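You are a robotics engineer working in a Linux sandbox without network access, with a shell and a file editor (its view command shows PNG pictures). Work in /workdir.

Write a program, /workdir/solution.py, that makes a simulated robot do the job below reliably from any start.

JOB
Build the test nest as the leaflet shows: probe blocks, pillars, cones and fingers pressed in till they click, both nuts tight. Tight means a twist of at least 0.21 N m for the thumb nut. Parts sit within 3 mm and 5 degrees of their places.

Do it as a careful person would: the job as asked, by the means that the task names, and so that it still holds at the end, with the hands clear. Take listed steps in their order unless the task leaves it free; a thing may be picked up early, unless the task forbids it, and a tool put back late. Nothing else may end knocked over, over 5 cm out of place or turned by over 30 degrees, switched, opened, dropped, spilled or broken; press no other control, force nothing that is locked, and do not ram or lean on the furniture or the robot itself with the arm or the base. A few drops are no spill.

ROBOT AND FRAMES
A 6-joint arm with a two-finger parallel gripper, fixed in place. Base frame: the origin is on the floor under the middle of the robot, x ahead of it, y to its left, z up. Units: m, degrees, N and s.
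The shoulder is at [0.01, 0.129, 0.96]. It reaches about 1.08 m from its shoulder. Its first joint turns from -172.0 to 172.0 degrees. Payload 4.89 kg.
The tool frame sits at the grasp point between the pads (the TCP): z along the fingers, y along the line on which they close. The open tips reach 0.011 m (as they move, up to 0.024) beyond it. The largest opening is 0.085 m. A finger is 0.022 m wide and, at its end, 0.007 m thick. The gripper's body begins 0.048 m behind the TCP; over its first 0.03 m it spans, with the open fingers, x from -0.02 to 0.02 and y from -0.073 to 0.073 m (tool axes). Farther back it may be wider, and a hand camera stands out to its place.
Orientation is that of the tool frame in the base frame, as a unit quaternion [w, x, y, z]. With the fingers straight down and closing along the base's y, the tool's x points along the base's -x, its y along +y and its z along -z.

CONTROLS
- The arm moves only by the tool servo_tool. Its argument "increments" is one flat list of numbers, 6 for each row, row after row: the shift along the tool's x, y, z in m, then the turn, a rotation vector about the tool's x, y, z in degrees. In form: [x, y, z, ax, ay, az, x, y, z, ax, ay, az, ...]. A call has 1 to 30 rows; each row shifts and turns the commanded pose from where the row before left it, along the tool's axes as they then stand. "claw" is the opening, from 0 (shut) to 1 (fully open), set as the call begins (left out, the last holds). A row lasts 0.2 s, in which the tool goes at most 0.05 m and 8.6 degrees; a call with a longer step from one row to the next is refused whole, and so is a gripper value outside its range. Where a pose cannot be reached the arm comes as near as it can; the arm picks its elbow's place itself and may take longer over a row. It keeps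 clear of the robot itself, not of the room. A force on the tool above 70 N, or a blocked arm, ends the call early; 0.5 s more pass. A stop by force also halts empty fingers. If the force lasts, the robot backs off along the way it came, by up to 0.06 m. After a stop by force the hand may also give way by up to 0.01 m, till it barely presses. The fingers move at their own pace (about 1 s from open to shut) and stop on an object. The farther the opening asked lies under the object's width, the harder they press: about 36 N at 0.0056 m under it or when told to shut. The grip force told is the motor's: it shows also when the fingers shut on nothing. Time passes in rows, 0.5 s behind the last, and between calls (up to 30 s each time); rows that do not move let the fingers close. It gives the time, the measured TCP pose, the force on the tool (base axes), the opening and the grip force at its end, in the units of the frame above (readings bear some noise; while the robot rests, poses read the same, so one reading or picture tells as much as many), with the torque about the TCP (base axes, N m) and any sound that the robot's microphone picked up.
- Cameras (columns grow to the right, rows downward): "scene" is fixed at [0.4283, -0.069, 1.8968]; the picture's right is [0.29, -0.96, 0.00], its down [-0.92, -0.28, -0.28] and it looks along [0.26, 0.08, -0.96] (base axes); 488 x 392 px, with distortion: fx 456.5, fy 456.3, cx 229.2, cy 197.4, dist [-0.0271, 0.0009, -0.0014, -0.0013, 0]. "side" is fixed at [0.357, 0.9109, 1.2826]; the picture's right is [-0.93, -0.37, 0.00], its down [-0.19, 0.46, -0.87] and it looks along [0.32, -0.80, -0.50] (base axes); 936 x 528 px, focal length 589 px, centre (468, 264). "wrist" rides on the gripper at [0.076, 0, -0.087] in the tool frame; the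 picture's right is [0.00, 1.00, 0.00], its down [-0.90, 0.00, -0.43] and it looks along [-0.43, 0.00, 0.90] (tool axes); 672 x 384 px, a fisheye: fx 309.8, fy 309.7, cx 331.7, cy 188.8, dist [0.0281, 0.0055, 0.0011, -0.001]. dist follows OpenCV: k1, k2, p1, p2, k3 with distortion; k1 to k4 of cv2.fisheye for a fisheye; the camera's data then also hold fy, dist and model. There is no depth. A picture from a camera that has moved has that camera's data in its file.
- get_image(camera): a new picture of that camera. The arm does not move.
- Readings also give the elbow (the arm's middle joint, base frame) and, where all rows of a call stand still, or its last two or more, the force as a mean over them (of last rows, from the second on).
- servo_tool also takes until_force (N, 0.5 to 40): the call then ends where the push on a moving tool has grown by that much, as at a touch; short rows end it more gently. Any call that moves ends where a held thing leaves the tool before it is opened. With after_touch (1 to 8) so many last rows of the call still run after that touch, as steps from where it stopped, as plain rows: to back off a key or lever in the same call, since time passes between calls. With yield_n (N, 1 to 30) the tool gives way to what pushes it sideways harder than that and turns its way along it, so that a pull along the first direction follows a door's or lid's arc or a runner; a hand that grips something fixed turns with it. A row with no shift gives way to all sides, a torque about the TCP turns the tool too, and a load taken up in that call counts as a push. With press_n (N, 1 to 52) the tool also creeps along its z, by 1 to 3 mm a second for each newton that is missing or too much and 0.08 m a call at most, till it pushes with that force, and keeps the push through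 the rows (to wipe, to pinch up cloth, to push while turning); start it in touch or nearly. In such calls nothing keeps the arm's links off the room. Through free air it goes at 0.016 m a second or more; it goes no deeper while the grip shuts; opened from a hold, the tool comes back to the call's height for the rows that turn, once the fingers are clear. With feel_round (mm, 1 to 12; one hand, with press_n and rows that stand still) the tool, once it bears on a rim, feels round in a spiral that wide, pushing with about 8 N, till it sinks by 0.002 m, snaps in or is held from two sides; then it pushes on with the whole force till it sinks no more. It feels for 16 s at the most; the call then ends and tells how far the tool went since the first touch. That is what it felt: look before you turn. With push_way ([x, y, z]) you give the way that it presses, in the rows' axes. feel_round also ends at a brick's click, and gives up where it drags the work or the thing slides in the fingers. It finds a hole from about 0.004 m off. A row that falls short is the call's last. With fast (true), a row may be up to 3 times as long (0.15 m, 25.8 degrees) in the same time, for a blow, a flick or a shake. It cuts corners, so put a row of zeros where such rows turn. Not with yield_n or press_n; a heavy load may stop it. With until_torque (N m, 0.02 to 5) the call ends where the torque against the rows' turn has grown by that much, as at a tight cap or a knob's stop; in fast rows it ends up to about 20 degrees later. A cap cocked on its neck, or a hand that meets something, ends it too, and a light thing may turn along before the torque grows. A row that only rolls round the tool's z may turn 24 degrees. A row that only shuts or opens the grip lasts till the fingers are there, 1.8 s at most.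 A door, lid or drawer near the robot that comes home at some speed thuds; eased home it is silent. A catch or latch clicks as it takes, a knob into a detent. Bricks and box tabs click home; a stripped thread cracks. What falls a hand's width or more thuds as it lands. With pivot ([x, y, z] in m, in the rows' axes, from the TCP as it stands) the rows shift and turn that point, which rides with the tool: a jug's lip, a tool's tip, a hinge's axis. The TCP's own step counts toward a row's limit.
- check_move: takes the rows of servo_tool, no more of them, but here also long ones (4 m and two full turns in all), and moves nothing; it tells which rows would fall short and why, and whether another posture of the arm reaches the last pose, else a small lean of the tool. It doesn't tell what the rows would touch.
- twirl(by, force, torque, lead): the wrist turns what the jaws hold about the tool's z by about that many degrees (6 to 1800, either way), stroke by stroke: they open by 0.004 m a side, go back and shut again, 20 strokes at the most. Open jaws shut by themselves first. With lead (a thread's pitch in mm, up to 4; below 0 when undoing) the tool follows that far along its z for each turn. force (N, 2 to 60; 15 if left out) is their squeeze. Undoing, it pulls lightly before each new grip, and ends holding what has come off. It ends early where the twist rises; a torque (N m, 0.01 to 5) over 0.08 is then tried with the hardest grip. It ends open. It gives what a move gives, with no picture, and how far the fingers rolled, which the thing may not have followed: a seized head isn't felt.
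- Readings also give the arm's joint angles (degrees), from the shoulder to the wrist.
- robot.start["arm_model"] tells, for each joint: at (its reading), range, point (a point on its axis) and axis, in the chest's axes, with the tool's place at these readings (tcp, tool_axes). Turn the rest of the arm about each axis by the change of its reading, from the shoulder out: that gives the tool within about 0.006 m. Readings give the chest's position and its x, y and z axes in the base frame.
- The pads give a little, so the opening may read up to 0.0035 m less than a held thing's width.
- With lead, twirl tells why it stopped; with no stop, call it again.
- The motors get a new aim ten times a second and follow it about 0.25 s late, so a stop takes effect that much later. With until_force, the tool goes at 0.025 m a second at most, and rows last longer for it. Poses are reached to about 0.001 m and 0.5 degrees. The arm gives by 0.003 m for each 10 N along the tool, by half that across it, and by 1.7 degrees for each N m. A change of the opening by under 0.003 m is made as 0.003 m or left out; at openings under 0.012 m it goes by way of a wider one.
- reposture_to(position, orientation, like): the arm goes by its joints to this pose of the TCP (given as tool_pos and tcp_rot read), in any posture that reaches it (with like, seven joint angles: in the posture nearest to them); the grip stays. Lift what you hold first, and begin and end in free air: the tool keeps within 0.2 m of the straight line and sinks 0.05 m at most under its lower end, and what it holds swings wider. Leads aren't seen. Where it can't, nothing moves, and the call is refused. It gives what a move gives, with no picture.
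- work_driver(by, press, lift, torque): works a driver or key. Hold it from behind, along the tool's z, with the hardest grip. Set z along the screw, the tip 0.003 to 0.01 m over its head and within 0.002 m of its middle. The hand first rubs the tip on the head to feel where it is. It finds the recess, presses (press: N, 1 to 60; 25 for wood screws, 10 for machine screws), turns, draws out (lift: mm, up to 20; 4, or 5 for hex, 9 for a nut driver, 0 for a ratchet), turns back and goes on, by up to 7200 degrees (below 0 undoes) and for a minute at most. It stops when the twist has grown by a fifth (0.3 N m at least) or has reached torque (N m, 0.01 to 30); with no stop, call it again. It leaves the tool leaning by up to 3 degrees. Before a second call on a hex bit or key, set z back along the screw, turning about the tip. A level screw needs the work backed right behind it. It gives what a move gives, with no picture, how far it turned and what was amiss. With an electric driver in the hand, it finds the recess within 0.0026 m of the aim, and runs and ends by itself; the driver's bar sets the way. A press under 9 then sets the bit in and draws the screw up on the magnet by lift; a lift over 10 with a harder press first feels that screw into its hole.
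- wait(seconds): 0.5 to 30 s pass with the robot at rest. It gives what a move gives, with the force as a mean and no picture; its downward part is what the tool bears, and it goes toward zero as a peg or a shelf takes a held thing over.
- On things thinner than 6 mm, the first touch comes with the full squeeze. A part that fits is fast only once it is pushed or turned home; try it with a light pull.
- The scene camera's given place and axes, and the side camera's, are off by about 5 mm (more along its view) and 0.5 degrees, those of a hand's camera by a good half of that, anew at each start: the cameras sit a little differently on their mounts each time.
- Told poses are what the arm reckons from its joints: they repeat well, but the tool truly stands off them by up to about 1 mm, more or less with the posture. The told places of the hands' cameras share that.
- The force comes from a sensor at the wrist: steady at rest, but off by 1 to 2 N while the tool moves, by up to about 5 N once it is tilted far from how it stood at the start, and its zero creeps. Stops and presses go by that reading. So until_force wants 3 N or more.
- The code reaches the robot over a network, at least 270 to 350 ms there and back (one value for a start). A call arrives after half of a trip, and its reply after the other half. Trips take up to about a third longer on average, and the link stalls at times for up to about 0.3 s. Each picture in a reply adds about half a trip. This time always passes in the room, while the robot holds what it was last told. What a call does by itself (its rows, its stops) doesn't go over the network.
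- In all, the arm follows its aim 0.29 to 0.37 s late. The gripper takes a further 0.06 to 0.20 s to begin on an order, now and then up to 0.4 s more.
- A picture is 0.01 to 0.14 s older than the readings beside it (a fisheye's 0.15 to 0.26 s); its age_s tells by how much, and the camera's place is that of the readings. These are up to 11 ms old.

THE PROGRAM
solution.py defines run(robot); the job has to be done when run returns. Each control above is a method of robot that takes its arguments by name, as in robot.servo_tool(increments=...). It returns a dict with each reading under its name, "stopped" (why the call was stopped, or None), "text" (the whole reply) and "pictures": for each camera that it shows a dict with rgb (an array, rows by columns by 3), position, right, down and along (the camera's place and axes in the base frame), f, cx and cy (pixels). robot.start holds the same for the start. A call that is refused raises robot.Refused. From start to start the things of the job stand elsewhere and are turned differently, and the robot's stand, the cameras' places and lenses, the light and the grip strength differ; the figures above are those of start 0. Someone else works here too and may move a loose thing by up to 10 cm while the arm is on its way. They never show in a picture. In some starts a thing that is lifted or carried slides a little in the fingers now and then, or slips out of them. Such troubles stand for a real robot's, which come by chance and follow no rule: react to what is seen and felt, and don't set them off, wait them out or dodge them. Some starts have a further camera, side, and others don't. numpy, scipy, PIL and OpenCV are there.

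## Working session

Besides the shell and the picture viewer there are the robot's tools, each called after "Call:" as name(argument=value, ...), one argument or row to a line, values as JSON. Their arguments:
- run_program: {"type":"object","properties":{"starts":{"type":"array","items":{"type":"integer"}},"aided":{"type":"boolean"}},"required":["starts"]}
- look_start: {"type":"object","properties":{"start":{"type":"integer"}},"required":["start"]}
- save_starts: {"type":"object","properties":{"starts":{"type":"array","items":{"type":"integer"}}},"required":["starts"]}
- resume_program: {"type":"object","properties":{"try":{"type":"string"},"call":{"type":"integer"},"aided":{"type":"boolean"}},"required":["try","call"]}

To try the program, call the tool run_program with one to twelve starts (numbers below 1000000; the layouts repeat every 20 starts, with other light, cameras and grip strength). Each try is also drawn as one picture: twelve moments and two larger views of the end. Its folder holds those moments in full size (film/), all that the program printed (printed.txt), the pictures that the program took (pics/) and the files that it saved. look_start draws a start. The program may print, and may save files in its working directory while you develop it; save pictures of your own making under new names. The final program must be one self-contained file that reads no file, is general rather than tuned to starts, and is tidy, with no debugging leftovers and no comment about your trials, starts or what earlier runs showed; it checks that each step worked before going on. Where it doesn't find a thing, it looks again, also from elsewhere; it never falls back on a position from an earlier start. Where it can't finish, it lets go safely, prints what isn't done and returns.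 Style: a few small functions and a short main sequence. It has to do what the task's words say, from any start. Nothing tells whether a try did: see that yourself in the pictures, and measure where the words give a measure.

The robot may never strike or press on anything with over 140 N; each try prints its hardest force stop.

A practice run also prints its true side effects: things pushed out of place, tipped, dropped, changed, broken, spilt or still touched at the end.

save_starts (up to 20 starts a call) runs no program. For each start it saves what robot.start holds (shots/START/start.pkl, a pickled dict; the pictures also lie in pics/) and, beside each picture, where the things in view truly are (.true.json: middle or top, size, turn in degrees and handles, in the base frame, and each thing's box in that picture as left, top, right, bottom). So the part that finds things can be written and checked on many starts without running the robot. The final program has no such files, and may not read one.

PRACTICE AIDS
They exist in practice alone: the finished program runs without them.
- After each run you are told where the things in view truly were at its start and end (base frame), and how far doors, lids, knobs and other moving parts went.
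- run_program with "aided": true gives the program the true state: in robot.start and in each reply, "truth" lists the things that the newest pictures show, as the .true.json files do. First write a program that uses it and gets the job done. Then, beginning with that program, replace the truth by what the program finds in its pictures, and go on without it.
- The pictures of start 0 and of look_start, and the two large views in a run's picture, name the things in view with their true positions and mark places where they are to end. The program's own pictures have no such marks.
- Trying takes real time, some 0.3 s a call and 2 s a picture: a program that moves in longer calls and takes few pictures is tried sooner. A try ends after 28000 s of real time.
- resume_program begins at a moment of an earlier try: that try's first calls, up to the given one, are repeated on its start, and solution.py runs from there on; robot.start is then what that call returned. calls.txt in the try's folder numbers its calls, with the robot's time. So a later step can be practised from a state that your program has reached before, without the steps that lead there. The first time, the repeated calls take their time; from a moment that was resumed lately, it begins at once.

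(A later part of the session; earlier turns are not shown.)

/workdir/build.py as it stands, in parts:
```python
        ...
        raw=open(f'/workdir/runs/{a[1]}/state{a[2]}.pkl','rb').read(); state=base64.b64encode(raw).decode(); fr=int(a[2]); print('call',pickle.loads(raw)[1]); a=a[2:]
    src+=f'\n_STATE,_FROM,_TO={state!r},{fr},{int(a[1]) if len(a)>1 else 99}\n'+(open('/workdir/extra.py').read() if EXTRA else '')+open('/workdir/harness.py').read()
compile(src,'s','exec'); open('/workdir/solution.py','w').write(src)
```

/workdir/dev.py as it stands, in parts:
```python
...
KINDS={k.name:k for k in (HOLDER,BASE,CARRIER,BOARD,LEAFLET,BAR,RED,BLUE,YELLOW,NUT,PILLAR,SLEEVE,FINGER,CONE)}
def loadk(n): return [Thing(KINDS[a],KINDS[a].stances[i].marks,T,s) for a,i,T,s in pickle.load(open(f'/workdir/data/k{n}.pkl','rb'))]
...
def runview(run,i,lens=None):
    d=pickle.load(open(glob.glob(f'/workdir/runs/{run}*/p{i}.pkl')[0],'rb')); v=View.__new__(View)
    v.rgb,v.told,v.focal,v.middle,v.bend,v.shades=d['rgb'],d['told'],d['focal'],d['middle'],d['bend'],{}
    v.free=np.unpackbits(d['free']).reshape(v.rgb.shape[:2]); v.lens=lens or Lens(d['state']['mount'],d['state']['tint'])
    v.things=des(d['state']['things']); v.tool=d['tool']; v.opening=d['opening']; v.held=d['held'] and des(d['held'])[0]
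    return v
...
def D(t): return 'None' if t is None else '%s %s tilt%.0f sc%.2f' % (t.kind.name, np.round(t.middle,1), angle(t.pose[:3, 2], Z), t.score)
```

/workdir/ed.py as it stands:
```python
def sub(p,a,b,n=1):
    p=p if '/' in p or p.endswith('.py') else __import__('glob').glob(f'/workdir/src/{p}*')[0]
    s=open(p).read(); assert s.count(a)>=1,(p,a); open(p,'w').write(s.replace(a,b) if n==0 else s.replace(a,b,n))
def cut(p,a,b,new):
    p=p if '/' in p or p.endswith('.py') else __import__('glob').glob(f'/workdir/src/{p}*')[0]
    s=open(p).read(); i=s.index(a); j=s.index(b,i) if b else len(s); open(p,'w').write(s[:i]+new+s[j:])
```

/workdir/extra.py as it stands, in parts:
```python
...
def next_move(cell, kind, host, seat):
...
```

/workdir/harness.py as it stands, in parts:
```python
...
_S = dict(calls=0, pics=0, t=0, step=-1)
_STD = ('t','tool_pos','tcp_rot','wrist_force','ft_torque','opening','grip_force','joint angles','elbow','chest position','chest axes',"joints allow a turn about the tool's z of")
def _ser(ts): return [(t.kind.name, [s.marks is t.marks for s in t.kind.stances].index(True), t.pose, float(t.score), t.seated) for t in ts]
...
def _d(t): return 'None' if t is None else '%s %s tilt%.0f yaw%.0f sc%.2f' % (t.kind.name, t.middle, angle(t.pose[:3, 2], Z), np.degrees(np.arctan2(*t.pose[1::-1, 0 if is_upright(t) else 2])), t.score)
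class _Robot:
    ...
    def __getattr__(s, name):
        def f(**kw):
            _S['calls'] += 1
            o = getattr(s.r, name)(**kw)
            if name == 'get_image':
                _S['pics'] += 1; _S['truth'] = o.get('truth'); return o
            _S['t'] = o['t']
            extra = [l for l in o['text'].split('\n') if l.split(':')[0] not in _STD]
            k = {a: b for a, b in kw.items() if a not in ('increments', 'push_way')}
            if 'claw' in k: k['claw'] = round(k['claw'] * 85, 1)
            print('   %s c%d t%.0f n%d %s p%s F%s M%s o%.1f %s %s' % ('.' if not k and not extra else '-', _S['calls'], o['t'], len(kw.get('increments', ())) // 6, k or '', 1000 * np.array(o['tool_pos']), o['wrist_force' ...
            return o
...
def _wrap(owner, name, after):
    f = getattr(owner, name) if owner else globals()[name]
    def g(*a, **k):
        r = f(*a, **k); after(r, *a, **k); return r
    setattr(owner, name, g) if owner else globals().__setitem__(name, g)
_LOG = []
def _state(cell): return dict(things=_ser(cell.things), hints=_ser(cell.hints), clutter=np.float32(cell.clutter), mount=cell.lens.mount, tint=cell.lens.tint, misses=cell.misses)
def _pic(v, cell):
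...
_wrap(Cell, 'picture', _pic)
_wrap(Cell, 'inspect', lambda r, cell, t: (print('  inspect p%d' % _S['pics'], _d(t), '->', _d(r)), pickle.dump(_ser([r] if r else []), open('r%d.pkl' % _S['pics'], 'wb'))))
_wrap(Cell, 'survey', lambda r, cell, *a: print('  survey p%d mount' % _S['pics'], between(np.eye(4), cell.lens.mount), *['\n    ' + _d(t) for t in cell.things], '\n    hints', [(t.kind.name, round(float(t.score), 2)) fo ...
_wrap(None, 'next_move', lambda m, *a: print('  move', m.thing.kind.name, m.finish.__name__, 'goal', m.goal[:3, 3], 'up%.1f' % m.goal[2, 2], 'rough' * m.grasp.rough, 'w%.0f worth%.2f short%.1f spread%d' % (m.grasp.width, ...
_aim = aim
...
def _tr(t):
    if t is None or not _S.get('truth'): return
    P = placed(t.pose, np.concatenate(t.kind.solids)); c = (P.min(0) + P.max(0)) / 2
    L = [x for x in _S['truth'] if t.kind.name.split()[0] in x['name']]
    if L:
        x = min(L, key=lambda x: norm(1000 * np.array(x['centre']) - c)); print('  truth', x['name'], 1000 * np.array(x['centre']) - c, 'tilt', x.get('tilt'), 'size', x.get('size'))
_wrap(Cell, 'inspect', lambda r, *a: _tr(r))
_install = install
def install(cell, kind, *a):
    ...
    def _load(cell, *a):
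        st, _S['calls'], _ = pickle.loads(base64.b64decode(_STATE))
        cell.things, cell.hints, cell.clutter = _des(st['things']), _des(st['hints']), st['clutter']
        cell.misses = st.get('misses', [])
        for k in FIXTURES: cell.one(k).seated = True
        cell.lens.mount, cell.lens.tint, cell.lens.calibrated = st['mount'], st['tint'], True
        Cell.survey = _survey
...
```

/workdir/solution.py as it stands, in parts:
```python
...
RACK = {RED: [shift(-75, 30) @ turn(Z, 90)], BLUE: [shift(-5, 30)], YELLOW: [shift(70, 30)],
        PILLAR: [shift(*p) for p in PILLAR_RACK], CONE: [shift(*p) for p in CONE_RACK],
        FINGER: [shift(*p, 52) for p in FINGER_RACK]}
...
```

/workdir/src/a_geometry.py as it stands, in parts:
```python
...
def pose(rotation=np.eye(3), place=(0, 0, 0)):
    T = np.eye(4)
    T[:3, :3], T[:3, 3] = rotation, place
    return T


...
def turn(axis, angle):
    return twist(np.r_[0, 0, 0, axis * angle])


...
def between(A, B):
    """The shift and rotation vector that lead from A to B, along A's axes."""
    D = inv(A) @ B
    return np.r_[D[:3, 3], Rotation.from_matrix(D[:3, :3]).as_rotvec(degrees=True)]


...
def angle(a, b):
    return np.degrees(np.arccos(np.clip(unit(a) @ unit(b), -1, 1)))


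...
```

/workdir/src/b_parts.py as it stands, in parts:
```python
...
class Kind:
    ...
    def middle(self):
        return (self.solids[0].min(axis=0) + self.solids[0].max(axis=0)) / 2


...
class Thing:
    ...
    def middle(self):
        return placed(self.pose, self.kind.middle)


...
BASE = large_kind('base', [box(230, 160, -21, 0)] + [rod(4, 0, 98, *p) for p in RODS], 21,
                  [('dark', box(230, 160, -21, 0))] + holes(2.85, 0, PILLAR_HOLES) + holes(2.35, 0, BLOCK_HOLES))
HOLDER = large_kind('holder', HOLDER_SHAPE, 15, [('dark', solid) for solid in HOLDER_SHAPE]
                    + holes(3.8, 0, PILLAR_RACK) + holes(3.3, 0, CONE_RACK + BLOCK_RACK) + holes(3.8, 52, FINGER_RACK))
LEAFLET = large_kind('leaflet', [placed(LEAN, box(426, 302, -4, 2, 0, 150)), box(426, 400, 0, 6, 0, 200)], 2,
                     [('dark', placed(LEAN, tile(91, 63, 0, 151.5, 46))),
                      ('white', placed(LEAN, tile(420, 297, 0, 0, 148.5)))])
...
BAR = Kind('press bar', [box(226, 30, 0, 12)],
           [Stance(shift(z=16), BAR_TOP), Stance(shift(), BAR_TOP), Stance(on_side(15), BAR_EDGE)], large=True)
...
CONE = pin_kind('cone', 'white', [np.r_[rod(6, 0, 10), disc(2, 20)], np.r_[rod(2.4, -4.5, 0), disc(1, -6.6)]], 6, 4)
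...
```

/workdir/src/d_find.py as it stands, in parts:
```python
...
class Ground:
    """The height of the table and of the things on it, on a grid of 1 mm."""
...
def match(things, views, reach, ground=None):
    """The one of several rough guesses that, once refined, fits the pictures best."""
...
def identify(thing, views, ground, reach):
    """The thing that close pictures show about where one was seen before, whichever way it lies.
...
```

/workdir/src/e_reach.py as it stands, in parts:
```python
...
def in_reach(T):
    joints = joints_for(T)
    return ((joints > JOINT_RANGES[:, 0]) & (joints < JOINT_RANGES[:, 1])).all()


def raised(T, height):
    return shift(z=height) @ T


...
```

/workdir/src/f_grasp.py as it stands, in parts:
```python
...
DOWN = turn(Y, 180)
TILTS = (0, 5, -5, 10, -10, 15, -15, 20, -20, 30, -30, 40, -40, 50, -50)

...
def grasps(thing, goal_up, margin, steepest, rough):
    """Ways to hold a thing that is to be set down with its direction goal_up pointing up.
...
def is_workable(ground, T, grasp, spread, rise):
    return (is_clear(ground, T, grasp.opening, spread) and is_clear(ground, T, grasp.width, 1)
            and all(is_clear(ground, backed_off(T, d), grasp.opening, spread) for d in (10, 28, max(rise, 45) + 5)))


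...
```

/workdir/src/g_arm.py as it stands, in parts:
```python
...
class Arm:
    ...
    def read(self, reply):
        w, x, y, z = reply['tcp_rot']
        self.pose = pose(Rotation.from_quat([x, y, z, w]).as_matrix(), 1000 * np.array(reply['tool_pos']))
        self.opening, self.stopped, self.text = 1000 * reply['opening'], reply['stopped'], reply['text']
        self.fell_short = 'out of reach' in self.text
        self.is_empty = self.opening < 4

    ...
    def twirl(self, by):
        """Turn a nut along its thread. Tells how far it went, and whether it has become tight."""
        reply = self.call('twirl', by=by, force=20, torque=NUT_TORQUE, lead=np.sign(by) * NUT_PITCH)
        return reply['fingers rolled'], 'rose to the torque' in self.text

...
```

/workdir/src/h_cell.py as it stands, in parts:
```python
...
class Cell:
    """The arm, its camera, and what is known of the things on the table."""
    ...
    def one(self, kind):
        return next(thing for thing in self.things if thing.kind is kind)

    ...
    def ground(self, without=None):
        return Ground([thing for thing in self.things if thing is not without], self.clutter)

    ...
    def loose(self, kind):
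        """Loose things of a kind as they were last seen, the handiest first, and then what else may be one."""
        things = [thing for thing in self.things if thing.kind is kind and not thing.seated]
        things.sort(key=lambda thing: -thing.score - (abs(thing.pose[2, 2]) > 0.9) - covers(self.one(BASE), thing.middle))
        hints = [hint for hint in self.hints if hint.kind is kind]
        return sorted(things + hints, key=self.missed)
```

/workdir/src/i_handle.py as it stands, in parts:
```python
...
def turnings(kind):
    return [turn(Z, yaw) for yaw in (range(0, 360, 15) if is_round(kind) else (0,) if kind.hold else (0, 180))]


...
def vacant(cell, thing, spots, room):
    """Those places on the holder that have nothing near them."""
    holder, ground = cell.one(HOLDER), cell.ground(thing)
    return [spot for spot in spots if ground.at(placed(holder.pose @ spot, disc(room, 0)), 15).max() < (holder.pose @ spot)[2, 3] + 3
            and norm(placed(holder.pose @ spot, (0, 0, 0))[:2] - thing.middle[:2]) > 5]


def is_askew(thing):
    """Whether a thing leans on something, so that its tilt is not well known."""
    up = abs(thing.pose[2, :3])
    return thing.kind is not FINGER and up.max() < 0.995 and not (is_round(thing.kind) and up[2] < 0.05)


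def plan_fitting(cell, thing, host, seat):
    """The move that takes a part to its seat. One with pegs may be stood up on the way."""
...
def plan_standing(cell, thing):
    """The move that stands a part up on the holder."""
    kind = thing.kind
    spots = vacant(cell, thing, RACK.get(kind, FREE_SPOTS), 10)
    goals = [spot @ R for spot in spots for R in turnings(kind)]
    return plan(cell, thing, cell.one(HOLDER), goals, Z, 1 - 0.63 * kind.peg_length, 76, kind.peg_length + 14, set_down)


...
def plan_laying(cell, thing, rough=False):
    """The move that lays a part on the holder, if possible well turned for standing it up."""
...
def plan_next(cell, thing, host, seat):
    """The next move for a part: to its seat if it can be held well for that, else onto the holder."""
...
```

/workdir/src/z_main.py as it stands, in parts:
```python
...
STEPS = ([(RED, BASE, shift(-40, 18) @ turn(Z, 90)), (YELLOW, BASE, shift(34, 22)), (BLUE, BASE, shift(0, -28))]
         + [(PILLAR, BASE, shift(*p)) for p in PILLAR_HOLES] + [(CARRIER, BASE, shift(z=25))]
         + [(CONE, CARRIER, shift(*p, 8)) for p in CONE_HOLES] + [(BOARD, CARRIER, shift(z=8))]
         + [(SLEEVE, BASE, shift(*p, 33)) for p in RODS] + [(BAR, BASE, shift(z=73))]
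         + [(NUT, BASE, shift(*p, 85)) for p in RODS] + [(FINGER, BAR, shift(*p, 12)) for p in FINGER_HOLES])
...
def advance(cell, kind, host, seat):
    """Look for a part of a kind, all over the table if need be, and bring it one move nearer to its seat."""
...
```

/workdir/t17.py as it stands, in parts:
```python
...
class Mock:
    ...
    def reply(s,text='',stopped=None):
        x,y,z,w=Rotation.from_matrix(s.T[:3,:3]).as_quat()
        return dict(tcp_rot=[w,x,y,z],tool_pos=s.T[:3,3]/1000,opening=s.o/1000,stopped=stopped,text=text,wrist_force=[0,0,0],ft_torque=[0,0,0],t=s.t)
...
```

```bash
cd /workdir; cat t16.py; cat dev.py; cat t17.py; cat ed.py
```

```text
# offline chain planning
exec(open('dev.py').read()); exec(open('src/z_main.py').read())
class C(Cell):
    def __init__(s,K): s.things=K; s.hints=[]; s.clutter=(); s.held=None; s.misses=[]; s.unclicked=0
for n in map(int,sys.argv[1:]):
    K=[t for t in loadk(n+100) if t.kind is BASE or t.score>.56 and not(t.kind is BAR and n in(11,13,19)) and not (t.kind is CONE and t.middle[2]>756)]; c=C(K); c.clutter=dark_clutter(loads(n)[1],K); print(n,end=': '); t0=time.time()
    for kind,host,seat in STEPS:
        if not c.loose(kind) or not any(t.kind is host for t in K): continue
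        s=''
        for i in range(4):
            for t in c.loose(kind):
                m=plan_next(c,t,host,seat)
                if m: break
            if not m: s+='X'; break
            s+="r"*m.grasp.rough+{set_down:'s' if m.goal[2,2]>.9 else 'l'}.get(m.finish,'')+('e' if abs(m.grasp.hold[2,1])>.9 else '')+('(%.1f/%d)'%(m.grasp.worth,m.grasp.spread) if m.grasp.worth<.35 else '')+('%.0f'%angle(m.grasp.hold[:3,2],-Z) if m.goal[2,2]>.9 and kind.pegs and kind is not FINGER else '')
            t.pose=m.host.pose@m.goal
            if m.finish is not set_down: break
        t.pose=c.one(host).pose@seat; t.seated=True
        if s: print(kind.name[0]+':'+s,end=' ')
    print('%.0fs'%(time.time()-t0),flush=True)
import pickle,json,glob,sys,time
exec(''.join(open(f).read() for f in sorted(glob.glob('/workdir/src/[a-y]_*.py'))))
np.set_printoptions(precision=2,suppress=True,linewidth=220)
TRUTH=json.load(open('/workdir/data/truth.json'))
def load(n,lens=None):
    L=pickle.load(open(f'/workdir/data/{n}.pkl','rb')); lens=lens or Lens()
    V=[]
    for l in L:
        v=View(l['pic'],lens,l['o']['opening']*1000); v.tag=l.get('tag',''); V.append(v)
    return V
def truth(n,name): return [t for t in TRUTH[str(n)] if name in t['name']]
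def draw(view,items,centre=None,half=60,size=360,text=''):
    if centre is None: im=view.rgb.copy(); s=1; o=np.zeros(2)
    else:
        c=view.pixels(np.array(centre)).round().astype(int); o=c-half; s=size/(2*half)
        c=np.clip(c,-50,720)
        im=np.pad(view.rgb,((500,500),(500,500),(0,0)))[c[1]-half+500:c[1]+half+500,c[0]-half+500:c[0]+half+500]
        im=cv2.resize(im,(size,size),interpolation=cv2.INTER_CUBIC)
    for marks,T in items:
        for sh,(P,uv,n) in outline(marks,T,view).items():
            e=edge_strength(view,sh,uv,n)
            for p,k in zip((uv-o+.5)*s-.5,e): cv2.circle(im,tuple((p*16).astype(int)),16,(0,255,0) if k>.5 else (255,0,255),-1,cv2.LINE_AA,4)
    cv2.putText(im,text,(4,16),0,.5,(255,255,0),2);cv2.putText(im,text,(4,16),0,.5,(0,0,0),1)
    return im
def sheet(ims,cols,out='/workdir/v/a.jpg'):
    ims=list(ims)
    while len(ims)%cols: ims.append(ims[0]*0)
    cv2.imwrite(out,np.vstack([np.hstack(ims[i:i+cols]) for i in range(0,len(ims),cols)])[:,:,::-1],[1,90])
MOUNTS=pickle.load(open('/workdir/data/mounts.pkl','rb'))
def loadc(n): return load(n,Lens(MOUNTS[n]))
def closeups(V,name): return [(v,1000*np.array(eval(v.tag[v.tag.index('['):]))) for v in V if name in v.tag and '[' in v.tag]
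def patch(view,T,w,h,res):
    u=(np.arange(int(w/res))+.5)*res-w/2; v=h/2-(np.arange(int(h/res))+.5)*res
    P=placed(T,np.stack(np.broadcast_arrays(u[None],v[:,None],0),-1))
    return cv2.remap(view.rgb,np.float32(view.pixels(P)),None,cv2.INTER_CUBIC)
def grid(im,res,step=5):
    im=np.ascontiguousarray(im); h,w=im.shape[:2]
    for i in range(-60,61):
        for j in range(-60,61):
            x,y=int(w/2+i*step/res),int(h/2-j*step/res)
            if 0<=x<w and 0<=y<h: cv2.circle(im,(x,y),2 if i==0 or j==0 else 1,(255,0,255),-1)
    return im
KINDS={k.name:k for k in (HOLDER,BASE,CARRIER,BOARD,LEAFLET,BAR,RED,BLUE,YELLOW,NUT,PILLAR,SLEEVE,FINGER,CONE)}
def loadk(n): return [Thing(KINDS[a],KINDS[a].stances[i].marks,T,s) for a,i,T,s in pickle.load(open(f'/workdir/data/k{n}.pkl','rb'))]
def loads(n):
    V=loadc(n); S=[v for v in V if v.tag=='survey']
    t=np.median([np.percentile(v.rgb[40:230,100:570],70,axis=(0,1)) for v in S],0); V[0].lens.tint=t/t.mean()
    return V,S
def topview(S,things,g=None,step=1.1):
    im,P=mosaic(S,g or Ground([t for t in things if t.kind.large and t.kind is not LEAFLET]),8,step); im=np.ascontiguousarray(np.clip(im[::-1,::-1]*190,0,255).astype(np.uint8))
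    for t in things:
        for s in t.kind.solids:
            c=placed(t.pose,s); uv=np.c_[P[0,-1,1]-c[:,1],P[-1,0,0]-c[:,0]]/step
            cv2.polylines(im,[cv2.convexHull(np.int32(uv*16))],True,(255,0,255),1,cv2.LINE_AA,4)
        cv2.putText(im,'%s%.0f'%(t.kind.name[:2],t.score*100),tuple(np.int32(uv.max(0))),0,.45,(200,0,0),1,cv2.LINE_AA)
    return im
def des(L): return [Thing(KINDS[a],KINDS[a].stances[i].marks,T,s,se) for a,i,T,s,se in L]
def runview(run,i,lens=None):
    d=pickle.load(open(glob.glob(f'/workdir/runs/{run}*/p{i}.pkl')[0],'rb')); v=View.__new__(View)
    v.rgb,v.told,v.focal,v.middle,v.bend,v.shades=d['rgb'],d['told'],d['focal'],d['middle'],d['bend'],{}
    v.free=np.unpackbits(d['free']).reshape(v.rgb.shape[:2]); v.lens=lens or Lens(d['state']['mount'],d['state']['tint'])
    v.things=des(d['state']['things']); v.tool=d['tool']; v.opening=d['opening']; v.held=d['held'] and des(d['held'])[0]
    return v
def result(run,i): return des(pickle.load(open(glob.glob(f'/workdir/runs/{run}*/r{i}.pkl')[0],'rb')))
def runscan(run,first=1,lens=None):
    lens=lens or Lens(); S=[runview(run,i,lens) for i in range(first,first+18)]
    t=np.median([np.percentile(v.rgb[40:230,100:570],70,axis=(0,1)) for v in S],0); lens.tint=t/t.mean(); return S
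def D(t): return 'None' if t is None else '%s %s tilt%.0f sc%.2f' % (t.kind.name, np.round(t.middle,1), angle(t.pose[:3, 2], Z), t.score)
# kinematic mock: checks planning and routes on the cached layouts
exec(open('dev.py').read()); exec(open('src/z_main.py').read())
import traceback
class Mock:
    class Refused(Exception): pass
    def __init__(s,n):
        s.start=pickle.load(open(f'shots/{n}/start.pkl','rb')); s.T=Arm(s).pose; s.o=85; s.t=0; s.pics=0; s.cell=None; s.width=0; s.floor=-1
    def reply(s,text='',stopped=None):
        x,y,z,w=Rotation.from_matrix(s.T[:3,:3]).as_quat()
        return dict(tcp_rot=[w,x,y,z],tool_pos=s.T[:3,3]/1000,opening=s.o/1000,stopped=stopped,text=text,wrist_force=[0,0,0],ft_torque=[0,0,0],t=s.t)
    def servo_tool(s,increments,claw=None,**k):
        R=np.reshape(increments,(-1,6)); assert len(R)<=30; s.t+=.2*len(R)+.85
        for r in R:
            assert norm(r[:3])<=.05 and (norm(r[3:])<=8.6), r
            s.T=s.T@twist(r*(1000,1000,1000,1,1,1))
            if not in_reach(s.T): print('[unreach',joints_for(s.T).round(),[f.name for f in traceback.extract_stack()][2:-3],end=']')
        if claw is not None: s.o=max(claw*85,s.width if claw==0 and s.T[2,3]<s.zgrip+3 else 0); s.t+=.5
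        return s.reply('heard: snap' if 'press_n' in k else '')
    def twirl(s,**k): s.t+=200; return s.reply('rose to the torque')
    def get_image(s,camera): s.pics+=1; s.t+=.5; return dict(pictures=dict(wrist=s.start['pictures']['wrist']))
fit=lambda m,T,*a,**k:T
agreement=lambda *a,**k:1
def identify(t,*a):
    if t.kind is BAR and 30<angle(t.pose[:3,2],Z)<150 and t.score==1 and not 80<angle(t.pose[:3,2],Z)<100: t=likely_poses(t,None)[1]; t.pose[2,3]=755
    return replace(t,score=1)
_pick=pick
def pick(cell,move):
    r=cell.arm.robot; r.width=move.grasp.width; r.zgrip=(move.thing.pose@move.grasp.hold)[2,3]; _pick(cell,move); r.zgrip=-1; r.moves+=1
def nosurvey(*a): raise Setback('stuck')
Cell.survey=nosurvey
def setup(n):
    K=[t for t in loadk(n+100) if t.score>.56 and not(t.kind is BAR and n in(11,13,19)) and not (t.kind is CONE and t.middle[2]>756) or t.kind is BASE]
    for t in K:
        if t.kind is FINGER: t.pose[2,3]=807
    r=Mock(n); r.zgrip=-1; r.moves=0; c=Cell(r); c.things=K; c.clutter=dark_clutter(loads(n)[1],K)
    return r,c
if __name__=='__main__':
  for n in map(int,sys.argv[1:]):
    r,c=setup(n); t0=time.time(); print(n,end=': '); K=c.things; c.things=[]
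    print('scan',len(c.scan(0)),end=' '); c.things=K; p=r.pics; c.calibrate(); print('cal',r.pics-p,end=' ')
    for kind,host,seat in STEPS:
        if not c.loose(kind) or not any(t.kind is host for t in c.things): continue
        try:
            b=c.seated(kind)
            for i in range(4):
                carry_out(c,next_move(c,kind,host,seat))
                if c.seated(kind)>b: break
            else: raise Setback('loop')
        except Setback as e:
            print('[%s: %s @%s]'%(kind.name,e,[f.name for f in traceback.extract_tb(e.__traceback__)][1:-1]),end=' ')
            if c.held: c.things.append(replace(c.held,pose=c.one(host).pose@seat,seated=True)); c.held=None
            else: t=c.loose(kind)[0]; t.pose=c.one(host).pose@seat; t.seated=True
    print('t%.0f moves%d pics%d cpu%.0fs'%(r.t,r.moves,r.pics,time.time()-t0),flush=True)
def sub(p,a,b,n=1):
    p=p if '/' in p or p.endswith('.py') else __import__('glob').glob(f'/workdir/src/{p}*')[0]
    s=open(p).read(); assert s.count(a)>=1,(p,a); open(p,'w').write(s.replace(a,b) if n==0 else s.replace(a,b,n))
def cut(p,a,b,new):
    p=p if '/' in p or p.endswith('.py') else __import__('glob').glob(f'/workdir/src/{p}*')[0]
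    s=open(p).read(); i=s.index(a); j=s.index(b,i) if b else len(s); open(p,'w').write(s[:i]+new+s[j:])
```

```bash
cd /workdir; export OMP_NUM_THREADS=1 OPENBLAS_NUM_THREADS=1; cat > t37.py <<'EOF'
exec(open('dev.py').read()); exec(open('src/z_main.py').read())
class C(Cell):
    def __init__(s,K): s.things=K; s.hints=[]; s.clutter=(); s.held=None; s.misses=[]; s.unclicked=0
n=int(sys.argv[1])
K=[t for t in loadk(n+100) if t.kind is BASE or t.score>.56 and not(t.kind is BAR and n in(11,13,19)) and not (t.kind is CONE and t.middle[2]>756)]; c=C(K)
for kind,host,seat in STEPS[:8]:
    t=c.loose(kind)[0]; t.pose=c.one(host).pose@seat; t.seated=True
print('base',c.one(BASE).pose[:3,3],'holder',c.one(HOLDER).pose[:3,3])
t=c.loose(CONE)[0]; print(D(t), t.pose[:3,2])
G=list(grasps(t,Z,1.5,86,False))
from collections import defaultdict
best=defaultdict(list)
for g in G: best[round(angle(g.hold[:3,2],-Z))].append(g)
for s in sorted(best):
    g=max(best[s],key=lambda g:g.worth); print(s,len(best[s]),'worth%.2f short%.1f'%(g.worth,g.short),g.hold[:3,3])
    gr=c.ground(t)
    for flip in (0,180):
      gg=replace(g,hold=g.hold@turn(Z,flip))
      print('   pick',is_workable(gr,t.pose@gg.hold,gg,3,45),end=' goals ')
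      for kind,host,seat in STEPS[8:12]:
        goals=[c.one(host).pose@seat@R for R in turnings(CONE)]
        reach=[in_reach(raised(x@gg.hold,gg.short)) for x in goals]
        ok=[is_workable(gr,raised(x@gg.hold,gg.short),gg,2,20) for x in goals]
        print(sum(reach),sum(ok),end=' | ')
      print()
EOF
timeout 500 python t37.py 2; timeout 500 python t37.py 5
```

```text
base [780.2  -34.16 761.04] holder [706.63 259.95 754.94]
cone [622.6 379.8 746.1] tilt90 sc0.75 [ 1.   -0.03 -0.  ]
75 2 worth0.05 short0.0 [ 0.43 20.33 18.73]
   pick False goals 11 4 | 11 3 | 14 1 | 15 1 | 
   pick False goals 14 0 | 14 0 | 17 0 | 18 0 | 
80 2 worth0.33 short0.0 [ 0.42 19.85 16.62]
   pick False goals 7 1 | 7 0 | 12 1 | 12 0 | 
   pick False goals 11 0 | 11 0 | 14 0 | 14 0 | 
85 4 worth0.30 short0.0 [ 0.41 19.17 14.71]
   pick False goals 4 0 | 3 0 | 7 0 | 8 0 | 
   pick False goals 10 0 | 9 0 | 9 0 | 7 0 | 
base [717.91  25.35 761.4 ] holder [656.09 309.58 755.2 ]
cone [801.7 183.9 745.8] tilt90 sc0.91 [ 0.54  0.84 -0.  ]
75 2 worth0.05 short0.0 [-0.2  20.34 18.73]
   pick False goals 12 0 | 15 1 | 20 3 | 17 3 | 
   pick False goals 15 0 | 17 0 | 18 0 | 18 0 | 
80 2 worth0.33 short0.0 [-0.2  19.85 16.62]
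   pick False goals 9 0 | 10 0 | 15 0 | 12 0 | 
   pick False goals 13 0 | 13 0 | 12 0 | 14 0 | 
85 4 worth0.30 short0.0 [-0.19 19.17 14.71]
   pick False goals 6 0 | 7 0 | 12 0 | 10 0 | 
   pick False goals 10 0 | 12 0 | 6 0 | 9 0 | 
```

```bash
cd /workdir; cat mv.py; python mv.py 015 cone | cut -c1-210 | head -120
```

```text
"""mv.py RUNPREFIX KIND|slip: one line for each move"""
import sys,re,glob,numpy as np
for f in sorted(glob.glob(f'/workdir/runs/{sys.argv[1]}*/out.txt')):
    txt=open(f).read(); parts=txt.split('\n  move ')[1:]; out=[]
    for p in parts:
        head=p.split('\n')[0]; body=p.split('\n  inspect')[0]; nxt=re.search(r'\n  inspect p(\d+) .*? -> (.*)',p)
        g=re.search(r"t(\d+) n3 \{'claw': 0.0\} p\[(.*?)\].* o([\d.]+)",body)
        if 'shut to 0.0' in p or 'short of' in p: continue
        slip=re.search(r"t(\d+) n(\d+) (.*?) p\[(.*?)\].*stopped in row (\d+): the held",body)
        if sys.argv[2]=='slip' and not slip or sys.argv[2]!='slip' and not head.startswith(sys.argv[2]): continue
        h=re.match(r'(\w+).* (\w+) goal.*up(\S+) (\w*) ?w(\d+) worth(\S+) short(\S+).*tilt(\d+).*slant(\d+)',head).groups()
        kind={'set_down':'S' if h[2]=='1.0' else 'L'}.get(h[1],'P')
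        s=f'{kind}' if kind!='S' and not slip else f'{h[0][:4]} {kind} w{h[4]} q{h[5]} s{h[6]}'
        if slip: s+=f' SLIP +{int(slip.group(1))-int(g.group(1))}s row{slip.group(5)}/{slip.group(2)} at[{" ".join("%.0f"%float(x) for x in slip.group(4).split())}]'
        if (slip or kind=='S') and nxt:
            s+=' p'+nxt.group(1)+'>'+re.sub(r'\.\d*(?=[ \]])| yaw.*|^[a-z ]+','',nxt.group(2)) if slip or 'tilt0' not in nxt.group(2) else ' ok'
        if kind=='S':
            F=[float(x.split(',')[2]) for x in re.findall(r'F\[(.*?)\]',body)]; s+=' press'*("'press_n': 10" in body)+(' F%.0f'%max(F))*(max(F)>7)
        out.append(re.sub(' +',' ',s))
    print(f.split('/')[-2][-2:],' | '.join(out))
20 cone S w12 q0.07 s3.3 ok | cone P w12 q0.54 s0.0 SLIP +4s row5/13 at[685 257 856] p119>[709 309 760] tilt90 | cone S w12 q0.07 s3.3 p124>[803 333 819] tilt90 press | cone S w12 q0.07 s3.3 ok press F7 | P | c
23 cone S w12 q0.07 s3.3 ok | P | L | cone S w12 q0.07 s3.3 ok | P | cone S w12 q0.07 s3.3 ok | P | L | cone S w12 q0.07 s3.3 ok | P
24 
27 L | cone S w12 q0.07 s3.3 p113>[597 135 754] tilt90 press | L | cone S w12 q0.07 s3.3 SLIP +14s row3/13 at[511 286 801] p125>[542 447 745] tilt90 F22 | cone S w12 q0.07 s3.3 ok press F20 | P | cone S w12 q0.
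30 
31 
33 L | cone S w12 q0.07 s3.3 ok | P | L | cone S w12 q0.07 s3.3 SLIP +5s row10/22 at[580 260 800] p114>[563 240 761] tilt90 | cone S w12 q0.06 s3.3 SLIP +6s row15/21 at[557 289 822] p118>None | cone S w12 q0.07
38 L | cone S w12 q0.07 s3.3 p87>None press | cone S w12 q0.07 s3.3 ok press F11 | cone S w12 q0.07 s3.3 p103>None press F9 | cone S w12 q0.07 s3.3 p108>[439 403 761 ] tilt90 press F20 | L | cone S w12 q0.07 s3
39 cone S w12 q0.06 s3.3 ok | P | cone S w12 q0.06 s3.3 ok | P | L | cone S w12 q0.07 s3.3 ok | P | cone S w12 q0.07 s3.3 ok | P
42 L | cone S w12 q0.07 s3.3 p96>None press | cone S w12 q0.07 s3.3 p101>[598 260 761] tilt90 press F10 | cone S w12 q0.07 s3.3 ok press F26 | cone S w12 q0.07 s3.3 ok press F36 | P | cone S w12 q0.06 s3.3 p117
45 cone S w12 q0.07 s3.3 ok | P | L | cone S w12 q0.07 s3.3 ok | P | L | cone S w12 q0.07 s3.3 ok | P | L | cone S w12 q0.07 s3.3 ok | P
57 
```

```bash
cd /workdir; export OMP_NUM_THREADS=1 OPENBLAS_NUM_THREADS=1; cat > t38.py <<'EOF'
exec(open('dev.py').read()); exec(open('src/z_main.py').read())
class C(Cell):
    def __init__(s,K): s.things=K; s.hints=[]; s.clutter=(); s.held=None; s.misses=[]; s.unclicked=0
n=int(sys.argv[1]); step=int(sys.argv[2])
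K=[t for t in loadk(n+100) if t.kind is BASE or t.score>.56 and not(t.kind is BAR and n in(11,13,19)) and not (t.kind is CONE and t.middle[2]>756)]; c=C(K)
for kind,host,seat in STEPS[:step]:
    if c.loose(kind): t=c.loose(kind)[0]; t.pose=c.one(host).pose@seat; t.seated=True
print('base',c.one(BASE).pose[:3,3],'holder',c.one(HOLDER).pose[:3,3])
kind,host,seat=STEPS[step]
t=c.loose(kind)[0]
for i in range(3):
    print(D(t),t.pose[2,:3],t.pose[:3,2],is_askew(t))
    f=lambda m:m and (m.finish.__name__,round(m.grasp.worth,2),m.grasp.spread,angle(m.grasp.hold[:3,2],-Z).round(),m.grasp.hold[:3,1])
    print(' fit',f(plan_fitting(c,t,c.one(host),seat)),'stand',f(plan_standing(c,t)) if not kind.large else 0,'lay',f(plan_laying(c,t)))
    m=plan_next(c,t,host,seat)
    if not m: break
    t.pose=m.host.pose@m.goal
EOF
timeout 500 python t38.py 17 0 & timeout 500 python t38.py 18 15; wait
```

```text
base [615.46  76.82 760.96] holder [555.25 359.09 754.8 ]
press bar [408.1  41.4 754.9] tilt90 sc0.68 [ 0.  1. -0.] [-1.   -0.03 -0.  ] False
 fit None stand 0 lay ('set_down', np.float64(0.95), 5, np.float64(90.0), array([0., 0., 1.]))
press bar [515.2 359.  770.1] tilt50 sc0.68 [0.   0.77 0.64] [-0.77 -0.    0.64] True
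 fit None stand 0 lay None
base [778.99   6.63 761.27] holder [755.54 310.56 755.71]
red block [924.1 152.7 749.8] tilt90 sc0.64 [-0.  1.  0.] [-0.98  0.18  0.  ] False
 fit None stand None lay ('set_down', np.float64(1.0), 5, np.float64(90.0), array([1., 0., 0.]))
red block [750.5 310.6 765.7] tilt90 sc0.64 [0. 1. 0.] [-0.5   0.87  0.  ] False
 fit None stand None lay ('set_down', np.float64(1.0), 5, np.float64(90.0), array([1., 0., 0.]))
red block [750.5 360.6 765.7] tilt90 sc0.64 [0. 1. 0.] [-0.5   0.87  0.  ] False
 fit None stand None lay ('set_down', np.float64(1.0), 5, np.float64(90.0), array([1., 0., 0.]))
```

```bash
cd /workdir; export OMP_NUM_THREADS=1 OPENBLAS_NUM_THREADS=1; cat >> t38.py <<'EOF'
print(vacant(c,t,RACK[kind],10).__len__(), c.one(HOLDER).pose[:3,:3], (c.one(HOLDER).pose@RACK[kind][0])[:3,3])
for x in K: print(D(x))
gr=c.ground(t)
from collections import defaultdict
best=defaultdict(list)
for g in grasps(t,Z,1 - 0.63 * kind.peg_length,76,False): best[round(angle(g.hold[:3,2],-Z)),round(g.hold[0,1])].append(g)
for s in sorted(best):
    g=max(best[s],key=lambda g:g.worth); print(s,len(best[s]),'worth%.2f short%.1f'%(g.worth,g.short),g.hold[:3,3],end=' ')
    print('   pick',in_reach(t.pose@g.hold),is_workable(gr,t.pose@g.hold,g,3,45),end=' goals ')
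    goals=[c.one(HOLDER).pose@RACK[kind][0]@R for R in turnings(kind)]+[c.one(BASE).pose@seat@R for R in turnings(kind)]
    print([int(in_reach(raised(x@g.hold,g.short)))+is_workable(gr,raised(x@g.hold,g.short),g,2,20) for x in goals])
EOF
timeout 500 python t38.py 17 0 | tail -50
```

```text
base [778.99   6.63 761.27] holder [755.54 310.56 755.71]
red block [924.1 152.7 749.8] tilt90 sc0.64 [-0.  1.  0.] [-0.98  0.18  0.  ] False
 fit None stand None lay ('set_down', np.float64(1.0), 5, np.float64(90.0), array([1., 0., 0.]))
red block [750.5 310.6 765.7] tilt90 sc0.64 [0. 1. 0.] [-0.5   0.87  0.  ] False
 fit None stand None lay ('set_down', np.float64(1.0), 5, np.float64(90.0), array([1., 0., 0.]))
red block [750.5 360.6 765.7] tilt90 sc0.64 [0. 1. 0.] [-0.5   0.87  0.  ] False
 fit None stand None lay ('set_down', np.float64(1.0), 5, np.float64(90.0), array([1., 0., 0.]))
1 [[-0.  1.  0.]
 [-1. -0. -0.]
 [-0. -0.  1.]] [785.55 385.55 755.71]
holder [755.5 310.6 748.2] tilt0 sc0.82
base [779.    6.6 750.8] tilt0 sc0.83
carrier plate [ 650.8 -259.4  759.4] tilt0 sc0.70
board [ 867.7 -207.   757.4] tilt0 sc0.79
leaflet [1078.    21.1  871.4] tilt0 sc0.89
press bar [647.1   6.1 761.3] tilt1 sc0.87
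red block [750.5 310.6 765.7] tilt90 sc0.64
blue block [676.8 487.7 748.7] tilt90 sc0.85
thumb nut [ 785.3 -463.1  748.2] tilt0 sc0.84
thumb nut [ 987.8 -349.6  745.9] tilt0 sc0.82
yellow block [915.8  20.5 751.2] tilt90 sc0.76
pillar [659.7 190.3 746.7] tilt90 sc0.81
pillar [583.9 170.9 746.7] tilt90 sc0.78
pillar [748.9 183.8 743.9] tilt97 sc0.87
sleeve [ 780.2 -364.9  760. ] tilt0 sc0.90
sleeve [ 991.7 -289.3  759.9] tilt0 sc0.70
finger [860.8 338.8 812.8] tilt0 sc0.84
finger [860.8 282.9 813. ] tilt0 sc0.96
cone [731.9 471.  746.2] tilt90 sc0.70
cone [587.    3.4 745.7] tilt90 sc0.71
cone [686.9 161.1 745.8] tilt90 sc0.79
cone [965.1 339.  746.1] tilt90 sc0.77
(40, -1) 57 worth0.86 short0.0 [ 0.   13.66 26.18]    pick True False goals [1, np.int64(1), np.int64(1), np.int64(1)]
(40, 1) 57 worth0.86 short0.0 [ 0.   13.66 26.18]    pick True True goals [1, np.int64(1), np.int64(1), np.int64(1)]
(50, -1) 65 worth0.86 short0.0 [ 0.   15.13 24.08]    pick True True goals [0, np.int64(1), np.int64(1), np.int64(1)]
(50, 1) 65 worth0.86 short0.0 [ 0.   15.13 24.08]    pick True True goals [0, np.int64(1), np.int64(1), np.int64(1)]
(60, -1) 66 worth0.84 short0.0 [ 0.   15.85 21.67]    pick True True goals [0, np.int64(1), np.int64(1), np.int64(1)]
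(60, 1) 66 worth0.84 short0.0 [ 0.   15.85 21.67]    pick True True goals [0, np.int64(1), np.int64(1), np.int64(1)]
(70, -1) 62 worth0.81 short0.0 [ 0.   15.8  19.26]    pick True True goals [0, np.int64(1), np.int64(1), np.int64(1)]
(70, 1) 62 worth0.81 short0.0 [ 0.   15.8  19.26]    pick True True goals [0, np.int64(1), np.int64(1), np.int64(1)]
(75, -1) 59 worth0.79 short0.0 [ 0.   15.48 17.62]    pick True True goals [0, np.int64(1), np.int64(1), np.int64(1)]
(75, 1) 59 worth0.79 short0.0 [ 0.   15.48 17.62]    pick True True goals [0, np.int64(1), np.int64(1), np.int64(1)]
```

```bash
cd /workdir; export OMP_NUM_THREADS=1 OPENBLAS_NUM_THREADS=1; python - <<'EOF'
from ed import *
sub('f_','TILTS = (0, 5, -5, 10, -10, 15, -15, 20, -20, 30, -30, 40, -40, 50, -50)','TILTS = [side * tilt for tilt in (5, 10, 15, 20, 30, 40, 50, 60) for side in (1, -1)] + [0]')
EOF
(timeout 560 python t16.py 17 0 1 2 3 4 5 6 7 8 > o1.txt 2>&1 &  timeout 560 python t16.py 9 10 11 12 13 14 15 16 18 19 > o2.txt 2>&1; wait); cat o1.txt o2.txt
```

```text
17: r:ls300 y:l50 b:l50 p:l30 p:le60 p:60 c:ls(0.1/5)700 c:ls(0.1/5)700 c:ls(0.1/5)700 c:ls(0.1/5)700 t:s 30s
0: r:les400 y:l40 b:30 p:rle(0.2/1)60 p:rle(0.3/3)60 p:le60 p:50 c:ls(0.1/5)700 c:ls(0.1/5)700 c:ls(0.1/5)700 c:ls(0.1/5)700 t:s 35s
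1: r:s400 y:50 b:le40 p:le60 p:50 p:60 p:l60 c:ls(0.1/5)700 c:ls(0.1/5)700 c:ls(0.1/5)700 25s
2: r:s600 y:60 b:50 p:le60 p:l60 p:l60 p:60 c:le(0.3/5)80 c:ls(0.1/5)700 c:ls(0.1/5)700 c:ls(0.1/5)700 t:s 28s
3: r:ls400 y:l40 b:40 p:rl60 p:50 p:le60 p:l60 c:ls(0.1/5)700 c:ls(0.1/5)700 c:ls(0.1/5)700 26s
4: r:ls400 y:l50 b:l40 p:60 p:l60 p:le60 p:le(0.3/1)60 c:ls(0.1/5)700 18s
5: r:0 y:l50 b:50 p:le60 p:60 p:l60 p:le60 c:ls(0.1/5)700 c:ls(0.1/5)700 c:ls(0.1/5)700 c:ls(0.1/5)700 26s
6: r:ls400 y:s500 b:40 p:60 p:60 p:le60 p:l60 c:ls(0.1/5)700 c:ls(0.1/5)700 c:ls(0.1/5)700 23s
7: r:ls400 y:l50 b:l50 p:l60 p:l60 p:l60 p:l60 c:ls(0.1/5)700 c:le(0.3/1)s(0.1/5)700 c:ls(0.1/5)700 27s
8: r:ls400 y:l50 b:40 p:s750 p:l60 p:70 p:s700 c:les(0.1/5)700 c:ls(0.1/5)700 c:les(0.1/5)700 c:ls(0.1/5)700 29s
9: r:s500 y:44 b:50 p:60 p:60 p:30 p:s700 c:ls(0.1/5)700 c:les(0.1/5)700 c:ls(0.1/5)700 c:rle(0.0/1)s(0.1/5)700 t:s 25s
10: r:ls400 y:le40 b:0 p:60 p:l(-0.0/1)60 p:60 p:l60 c:rle(0.1/1)s(0.1/5)700 c:ls(0.1/5)700 c:ls(0.1/5)700 25s
11: r:s600 y:50 b:l50 p:30 p:l(0.1/1)60 p:le60 p:l60 c:les(0.1/5)700 c:ls(0.1/5)700 c:ls(0.1/5)700 c:ls(0.1/5)700 s:s t:ls 27s
12: r:ls400 y:ls400 b:50 p:l50 p:60 p:60 p:le60 c:ls(0.1/5)700 c:ls(0.1/5)700 c:ls(0.1/5)700 26s
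13: r:ls400 y:0 b:l40 p:s750 p:le(0.3/1)60 p:60 p:rle(0.3/3)60 c:ls(0.1/5)700 c:ls(0.1/5)700 t:ls 22s
14: r:s400 y:0 b:40 p:60 p:s700 p:60 p:s750 c:ls(0.1/5)700 c:ls(0.1/5)700 c:ls(0.1/5)700 c:ls(0.1/5)700 24s
15: r:s500 y:l50 b:l40 p:l60 p:60 p:l60 p:le60 c:les(0.1/5)700 c:ls(0.1/5)700 c:ls(0.1/5)700 25s
16: r:s500 y:les400 b:40 p:s700 p:le60 p:60 p:60 c:ls(0.1/5)700 c:ls(0.1/5)700 c:ls(0.1/5)700 c:ls(0.1/5)700 24s
18: r:s700 y:50 b:0 p:60 p:60 p:l60 p:60 c:ls(0.1/5)700 c:ls(0.1/5)700 c:ls(0.1/5)700 c:ls(0.1/5)700 p:leX 23s
19: r:ls400 y:40 b:s400 p:60 p:60 p:l60 p:le60 c:ls(0.1/5)700 c:ls(0.1/5)700 17s
```

```bash
cd /workdir; export OMP_NUM_THREADS=1 OPENBLAS_NUM_THREADS=1; grep -m3 "rolled" runs/015_start23/out.txt | cut -c1-400; python - <<'EOF'
from ed import *
H='/workdir/harness.py'
cut(H,"_wrap(Cell, 'inspect', lambda r, cell, t:","_wrap(Cell, 'survey'","""_inspect = Cell.inspect
def _insp(cell, t, *a):
    d = _d(t); r = _inspect(cell, t, *a)
    print('  inspect p%d' % _S['pics'], d, '->', _d(r), '' if r else '(%s)' % _d(_S.get('ident'))); pickle.dump(_ser([r] if r else []), open('r%d.pkl' % _S['pics'], 'wb')); _tr(r)
    return r
Cell.inspect = _insp
_wrap(None, 'identify', lambda r, *a: _S.__setitem__('ident', r))
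_track = Cell.track
def _trk(cell, views):
    A = [cell.one(k).pose for k in (HOLDER, BASE)]; _track(cell, views)
    for k, T in zip((HOLDER, BASE), A):
        if not np.allclose(T, cell.one(k).pose): print('  track', k.name, between(T, cell.one(k).pose))
Cell.track = _trk
def _cap(name, n):
    _S[name] = _S.get(name, 0) + 1
    if _S[name] > n: raise KeyboardInterrupt('cap ' + name)
_wrap(Cell, 'survey', lambda *a: _cap('surveys', 5))
""")
cut(H,"_wrap(None, 'next_move', lambda m, *a: print(","'  move'","""_carry = carry_out
def carry_out(cell, m):
    _logmove(m); _cap('moves%d' % _S['step'], 10); _carry(cell, m)
_logmove = (lambda m: print(""")
sub(H,"_wrap(Cell, 'inspect', lambda r, *a: _tr(r))\n","")
sub(H,"            _S['calls'] += 1\n","            _S['calls'] += 1\n            if time.time() - _S['t0'] > _CAP and _S['step'] < 18: raise KeyboardInterrupt('cap time')\n")
sub(H,"_STD = (","_CAP = 5000\n_STD = (")
sub(H,"misses=cell.misses)","misses=cell.misses, unclicked=cell.unclicked)")
sub(H,"cell.misses = st.get('misses', [])","cell.misses, cell.unclicked = st.get('misses', []), st.get('unclicked', 0)")
T='/workdir/t17.py'
sub(T,"return s.reply('rose to the torque')","return dict(s.reply('rose to the torque'),**{'fingers rolled':2300})")
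sub(T,"carry_out(c,next_move(c,kind,host,seat))","advance(c,kind,host,seat)")
sub(T,"Cell.survey=nosurvey","Cell.survey=nosurvey\nCell.track=lambda *a:None")
sub(T,"except Setback as e:","except (Setback,Unfinished) as e:")
EOF
timeout 250 python t17.py 0 17 > o1.txt 2>&1 & timeout 250 python t17.py 9 13 > o2.txt 2>&1; wait; cat o1.txt o2.txt
```

```text
   - c702 t1638 n0 {'by': 1800, 'force': 20, 'torque': 0.3, 'lead': np.float64(1.25)} p[750.3 181.5 876.9] F[-0.3, 1.3, -0.8] M[-0.22, -0.04, 0.02] o41.8  mean force: [-0.2, 1.12, -0.69] | fingers rolled: 1060.0 | strokes: 7
   - c703 t1702 n0 {'by': 1800, 'force': 20, 'torque': 0.3, 'lead': np.float64(1.25)} p[750.1 181.6 875.6] F[0.8, 0.8, 0.2] M[-0.16, 0.09, 0.02] o41.8  mean force: [0.39, 0.82, 0.17] | fingers rolled: 900.0 | strokes: 6
   - c704 t1744 n0 {'by': 1800, 'force': 20, 'torque': 0.3, 'lead': np.float64(1.25)} p[750.6 181.6 874.4] F[0.1, 1.3, -0.1] M[-0.21, 0.01, 0.02] o42.1 the twist at the wrist rose to the torque asked for mean force: [0.07, 1.47, -0.21] | fingers rolled: 323.0 | strokes: 4 | stopped: the twist at the wrist rose to the torque asked for
0: scan 18 cal 8 t1661 moves35 pics137 cpu70s
17: scan 18 cal 8 t1614 moves34 pics134 cpu63s
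9: scan 18 cal 8 t1516 moves31 pics125 cpu60s
13: scan 18 cal 8 t1372 moves27 pics111 cpu49s
```

```bash
cd /workdir; cat > solution.py <<'EOF'
def run(robot):
    try:
        o = robot.twirl(by=-30, force=20, torque=0.3, lead=-1.25)
        print({k: v for k, v in o.items() if k not in ('pictures',)})
    except robot.Refused as e:
        print(e)
EOF
export OMP_NUM_THREADS=1 OPENBLAS_NUM_THREADS=1; cat > t39.py <<'EOF'
exec(open('dev.py').read()); exec(open('src/z_main.py').read())
for a in sys.argv[1:]:
    s,i=a.split(':'); i=int(i); run='015_start'+s
    v=runview(run,i); v.lens.calibrated=True; V=[runview(run,i-1,v.lens),v]
    line=[l for l in open(glob.glob(f'runs/{run}*/out.txt')[0]) if l.startswith('  inspect p%d '%i)][0]
    import re
    m=re.match(r'  inspect p\d+ ([a-z ]+) \[(.*?)\]',line); kind=KINDS[m.group(1)]; mid=np.array(m.group(2).split(),float)
    c=[t for t in v.things if t.kind is kind]; t=min(c,key=lambda t:norm(t.middle-mid))
    tops=Ground([x for x in v.things if x.kind.large and x.kind is not LEAFLET])
    t0=time.time(); f=identify(t,V,tops,9)
    print(a,'was',line.split('->')[1].strip(),'| now',D(f),f.pose[:3,2],'%.1fs'%(time.time()-t0))
EOF
timeout 500 python t39.py 27:58 39:58 30:28 39:46 23:28 31:73 31:75
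```

```text
27:58 was yellow block [633.2 194.3 759.7] tilt90 yaw-90 sc0.74 | now yellow block [633.2 188.5 765.7] tilt0 sc0.95 [-0. -0.  1.] 0.3s
39:58 was yellow block [584.4 146.2 762.2] tilt90 yaw-89 sc0.75 | now yellow block [584.4 141.1 766. ] tilt0 sc0.95 [-0. -0.  1.] 0.3s
30:28 was red block [404.2 354.  749.9] tilt90 yaw-160 sc0.81 | now red block [404.2 354.  749.9] tilt90 sc0.81 [-0.94 -0.34  0.  ] 0.3s
39:46 was red block [403.6 261.8 750. ] tilt90 yaw163 sc0.77 | now red block [403.6 261.8 750. ] tilt90 sc0.77 [-0.96  0.29  0.  ] 0.3s
23:28 was red block [850.6 250.  750.3] tilt90 yaw-18 sc0.81 | now red block [848.9 250.4 752.3] tilt106 sc0.90 [ 0.92 -0.29 -0.27] 0.3s
31:73 was pillar [611.3 134.4 746.7] tilt90 yaw-53 sc0.74 | now pillar [611.3 134.4 746.7] tilt90 sc0.74 [ 0.61 -0.79  0.  ] 0.1s
31:75 was pillar [610.4 133.6 741.8] tilt90 yaw-53 sc0.80 | now pillar [610.8 134.4 746.6] tilt90 sc0.77 [ 0.59 -0.81 -0.  ] 0.1s
```

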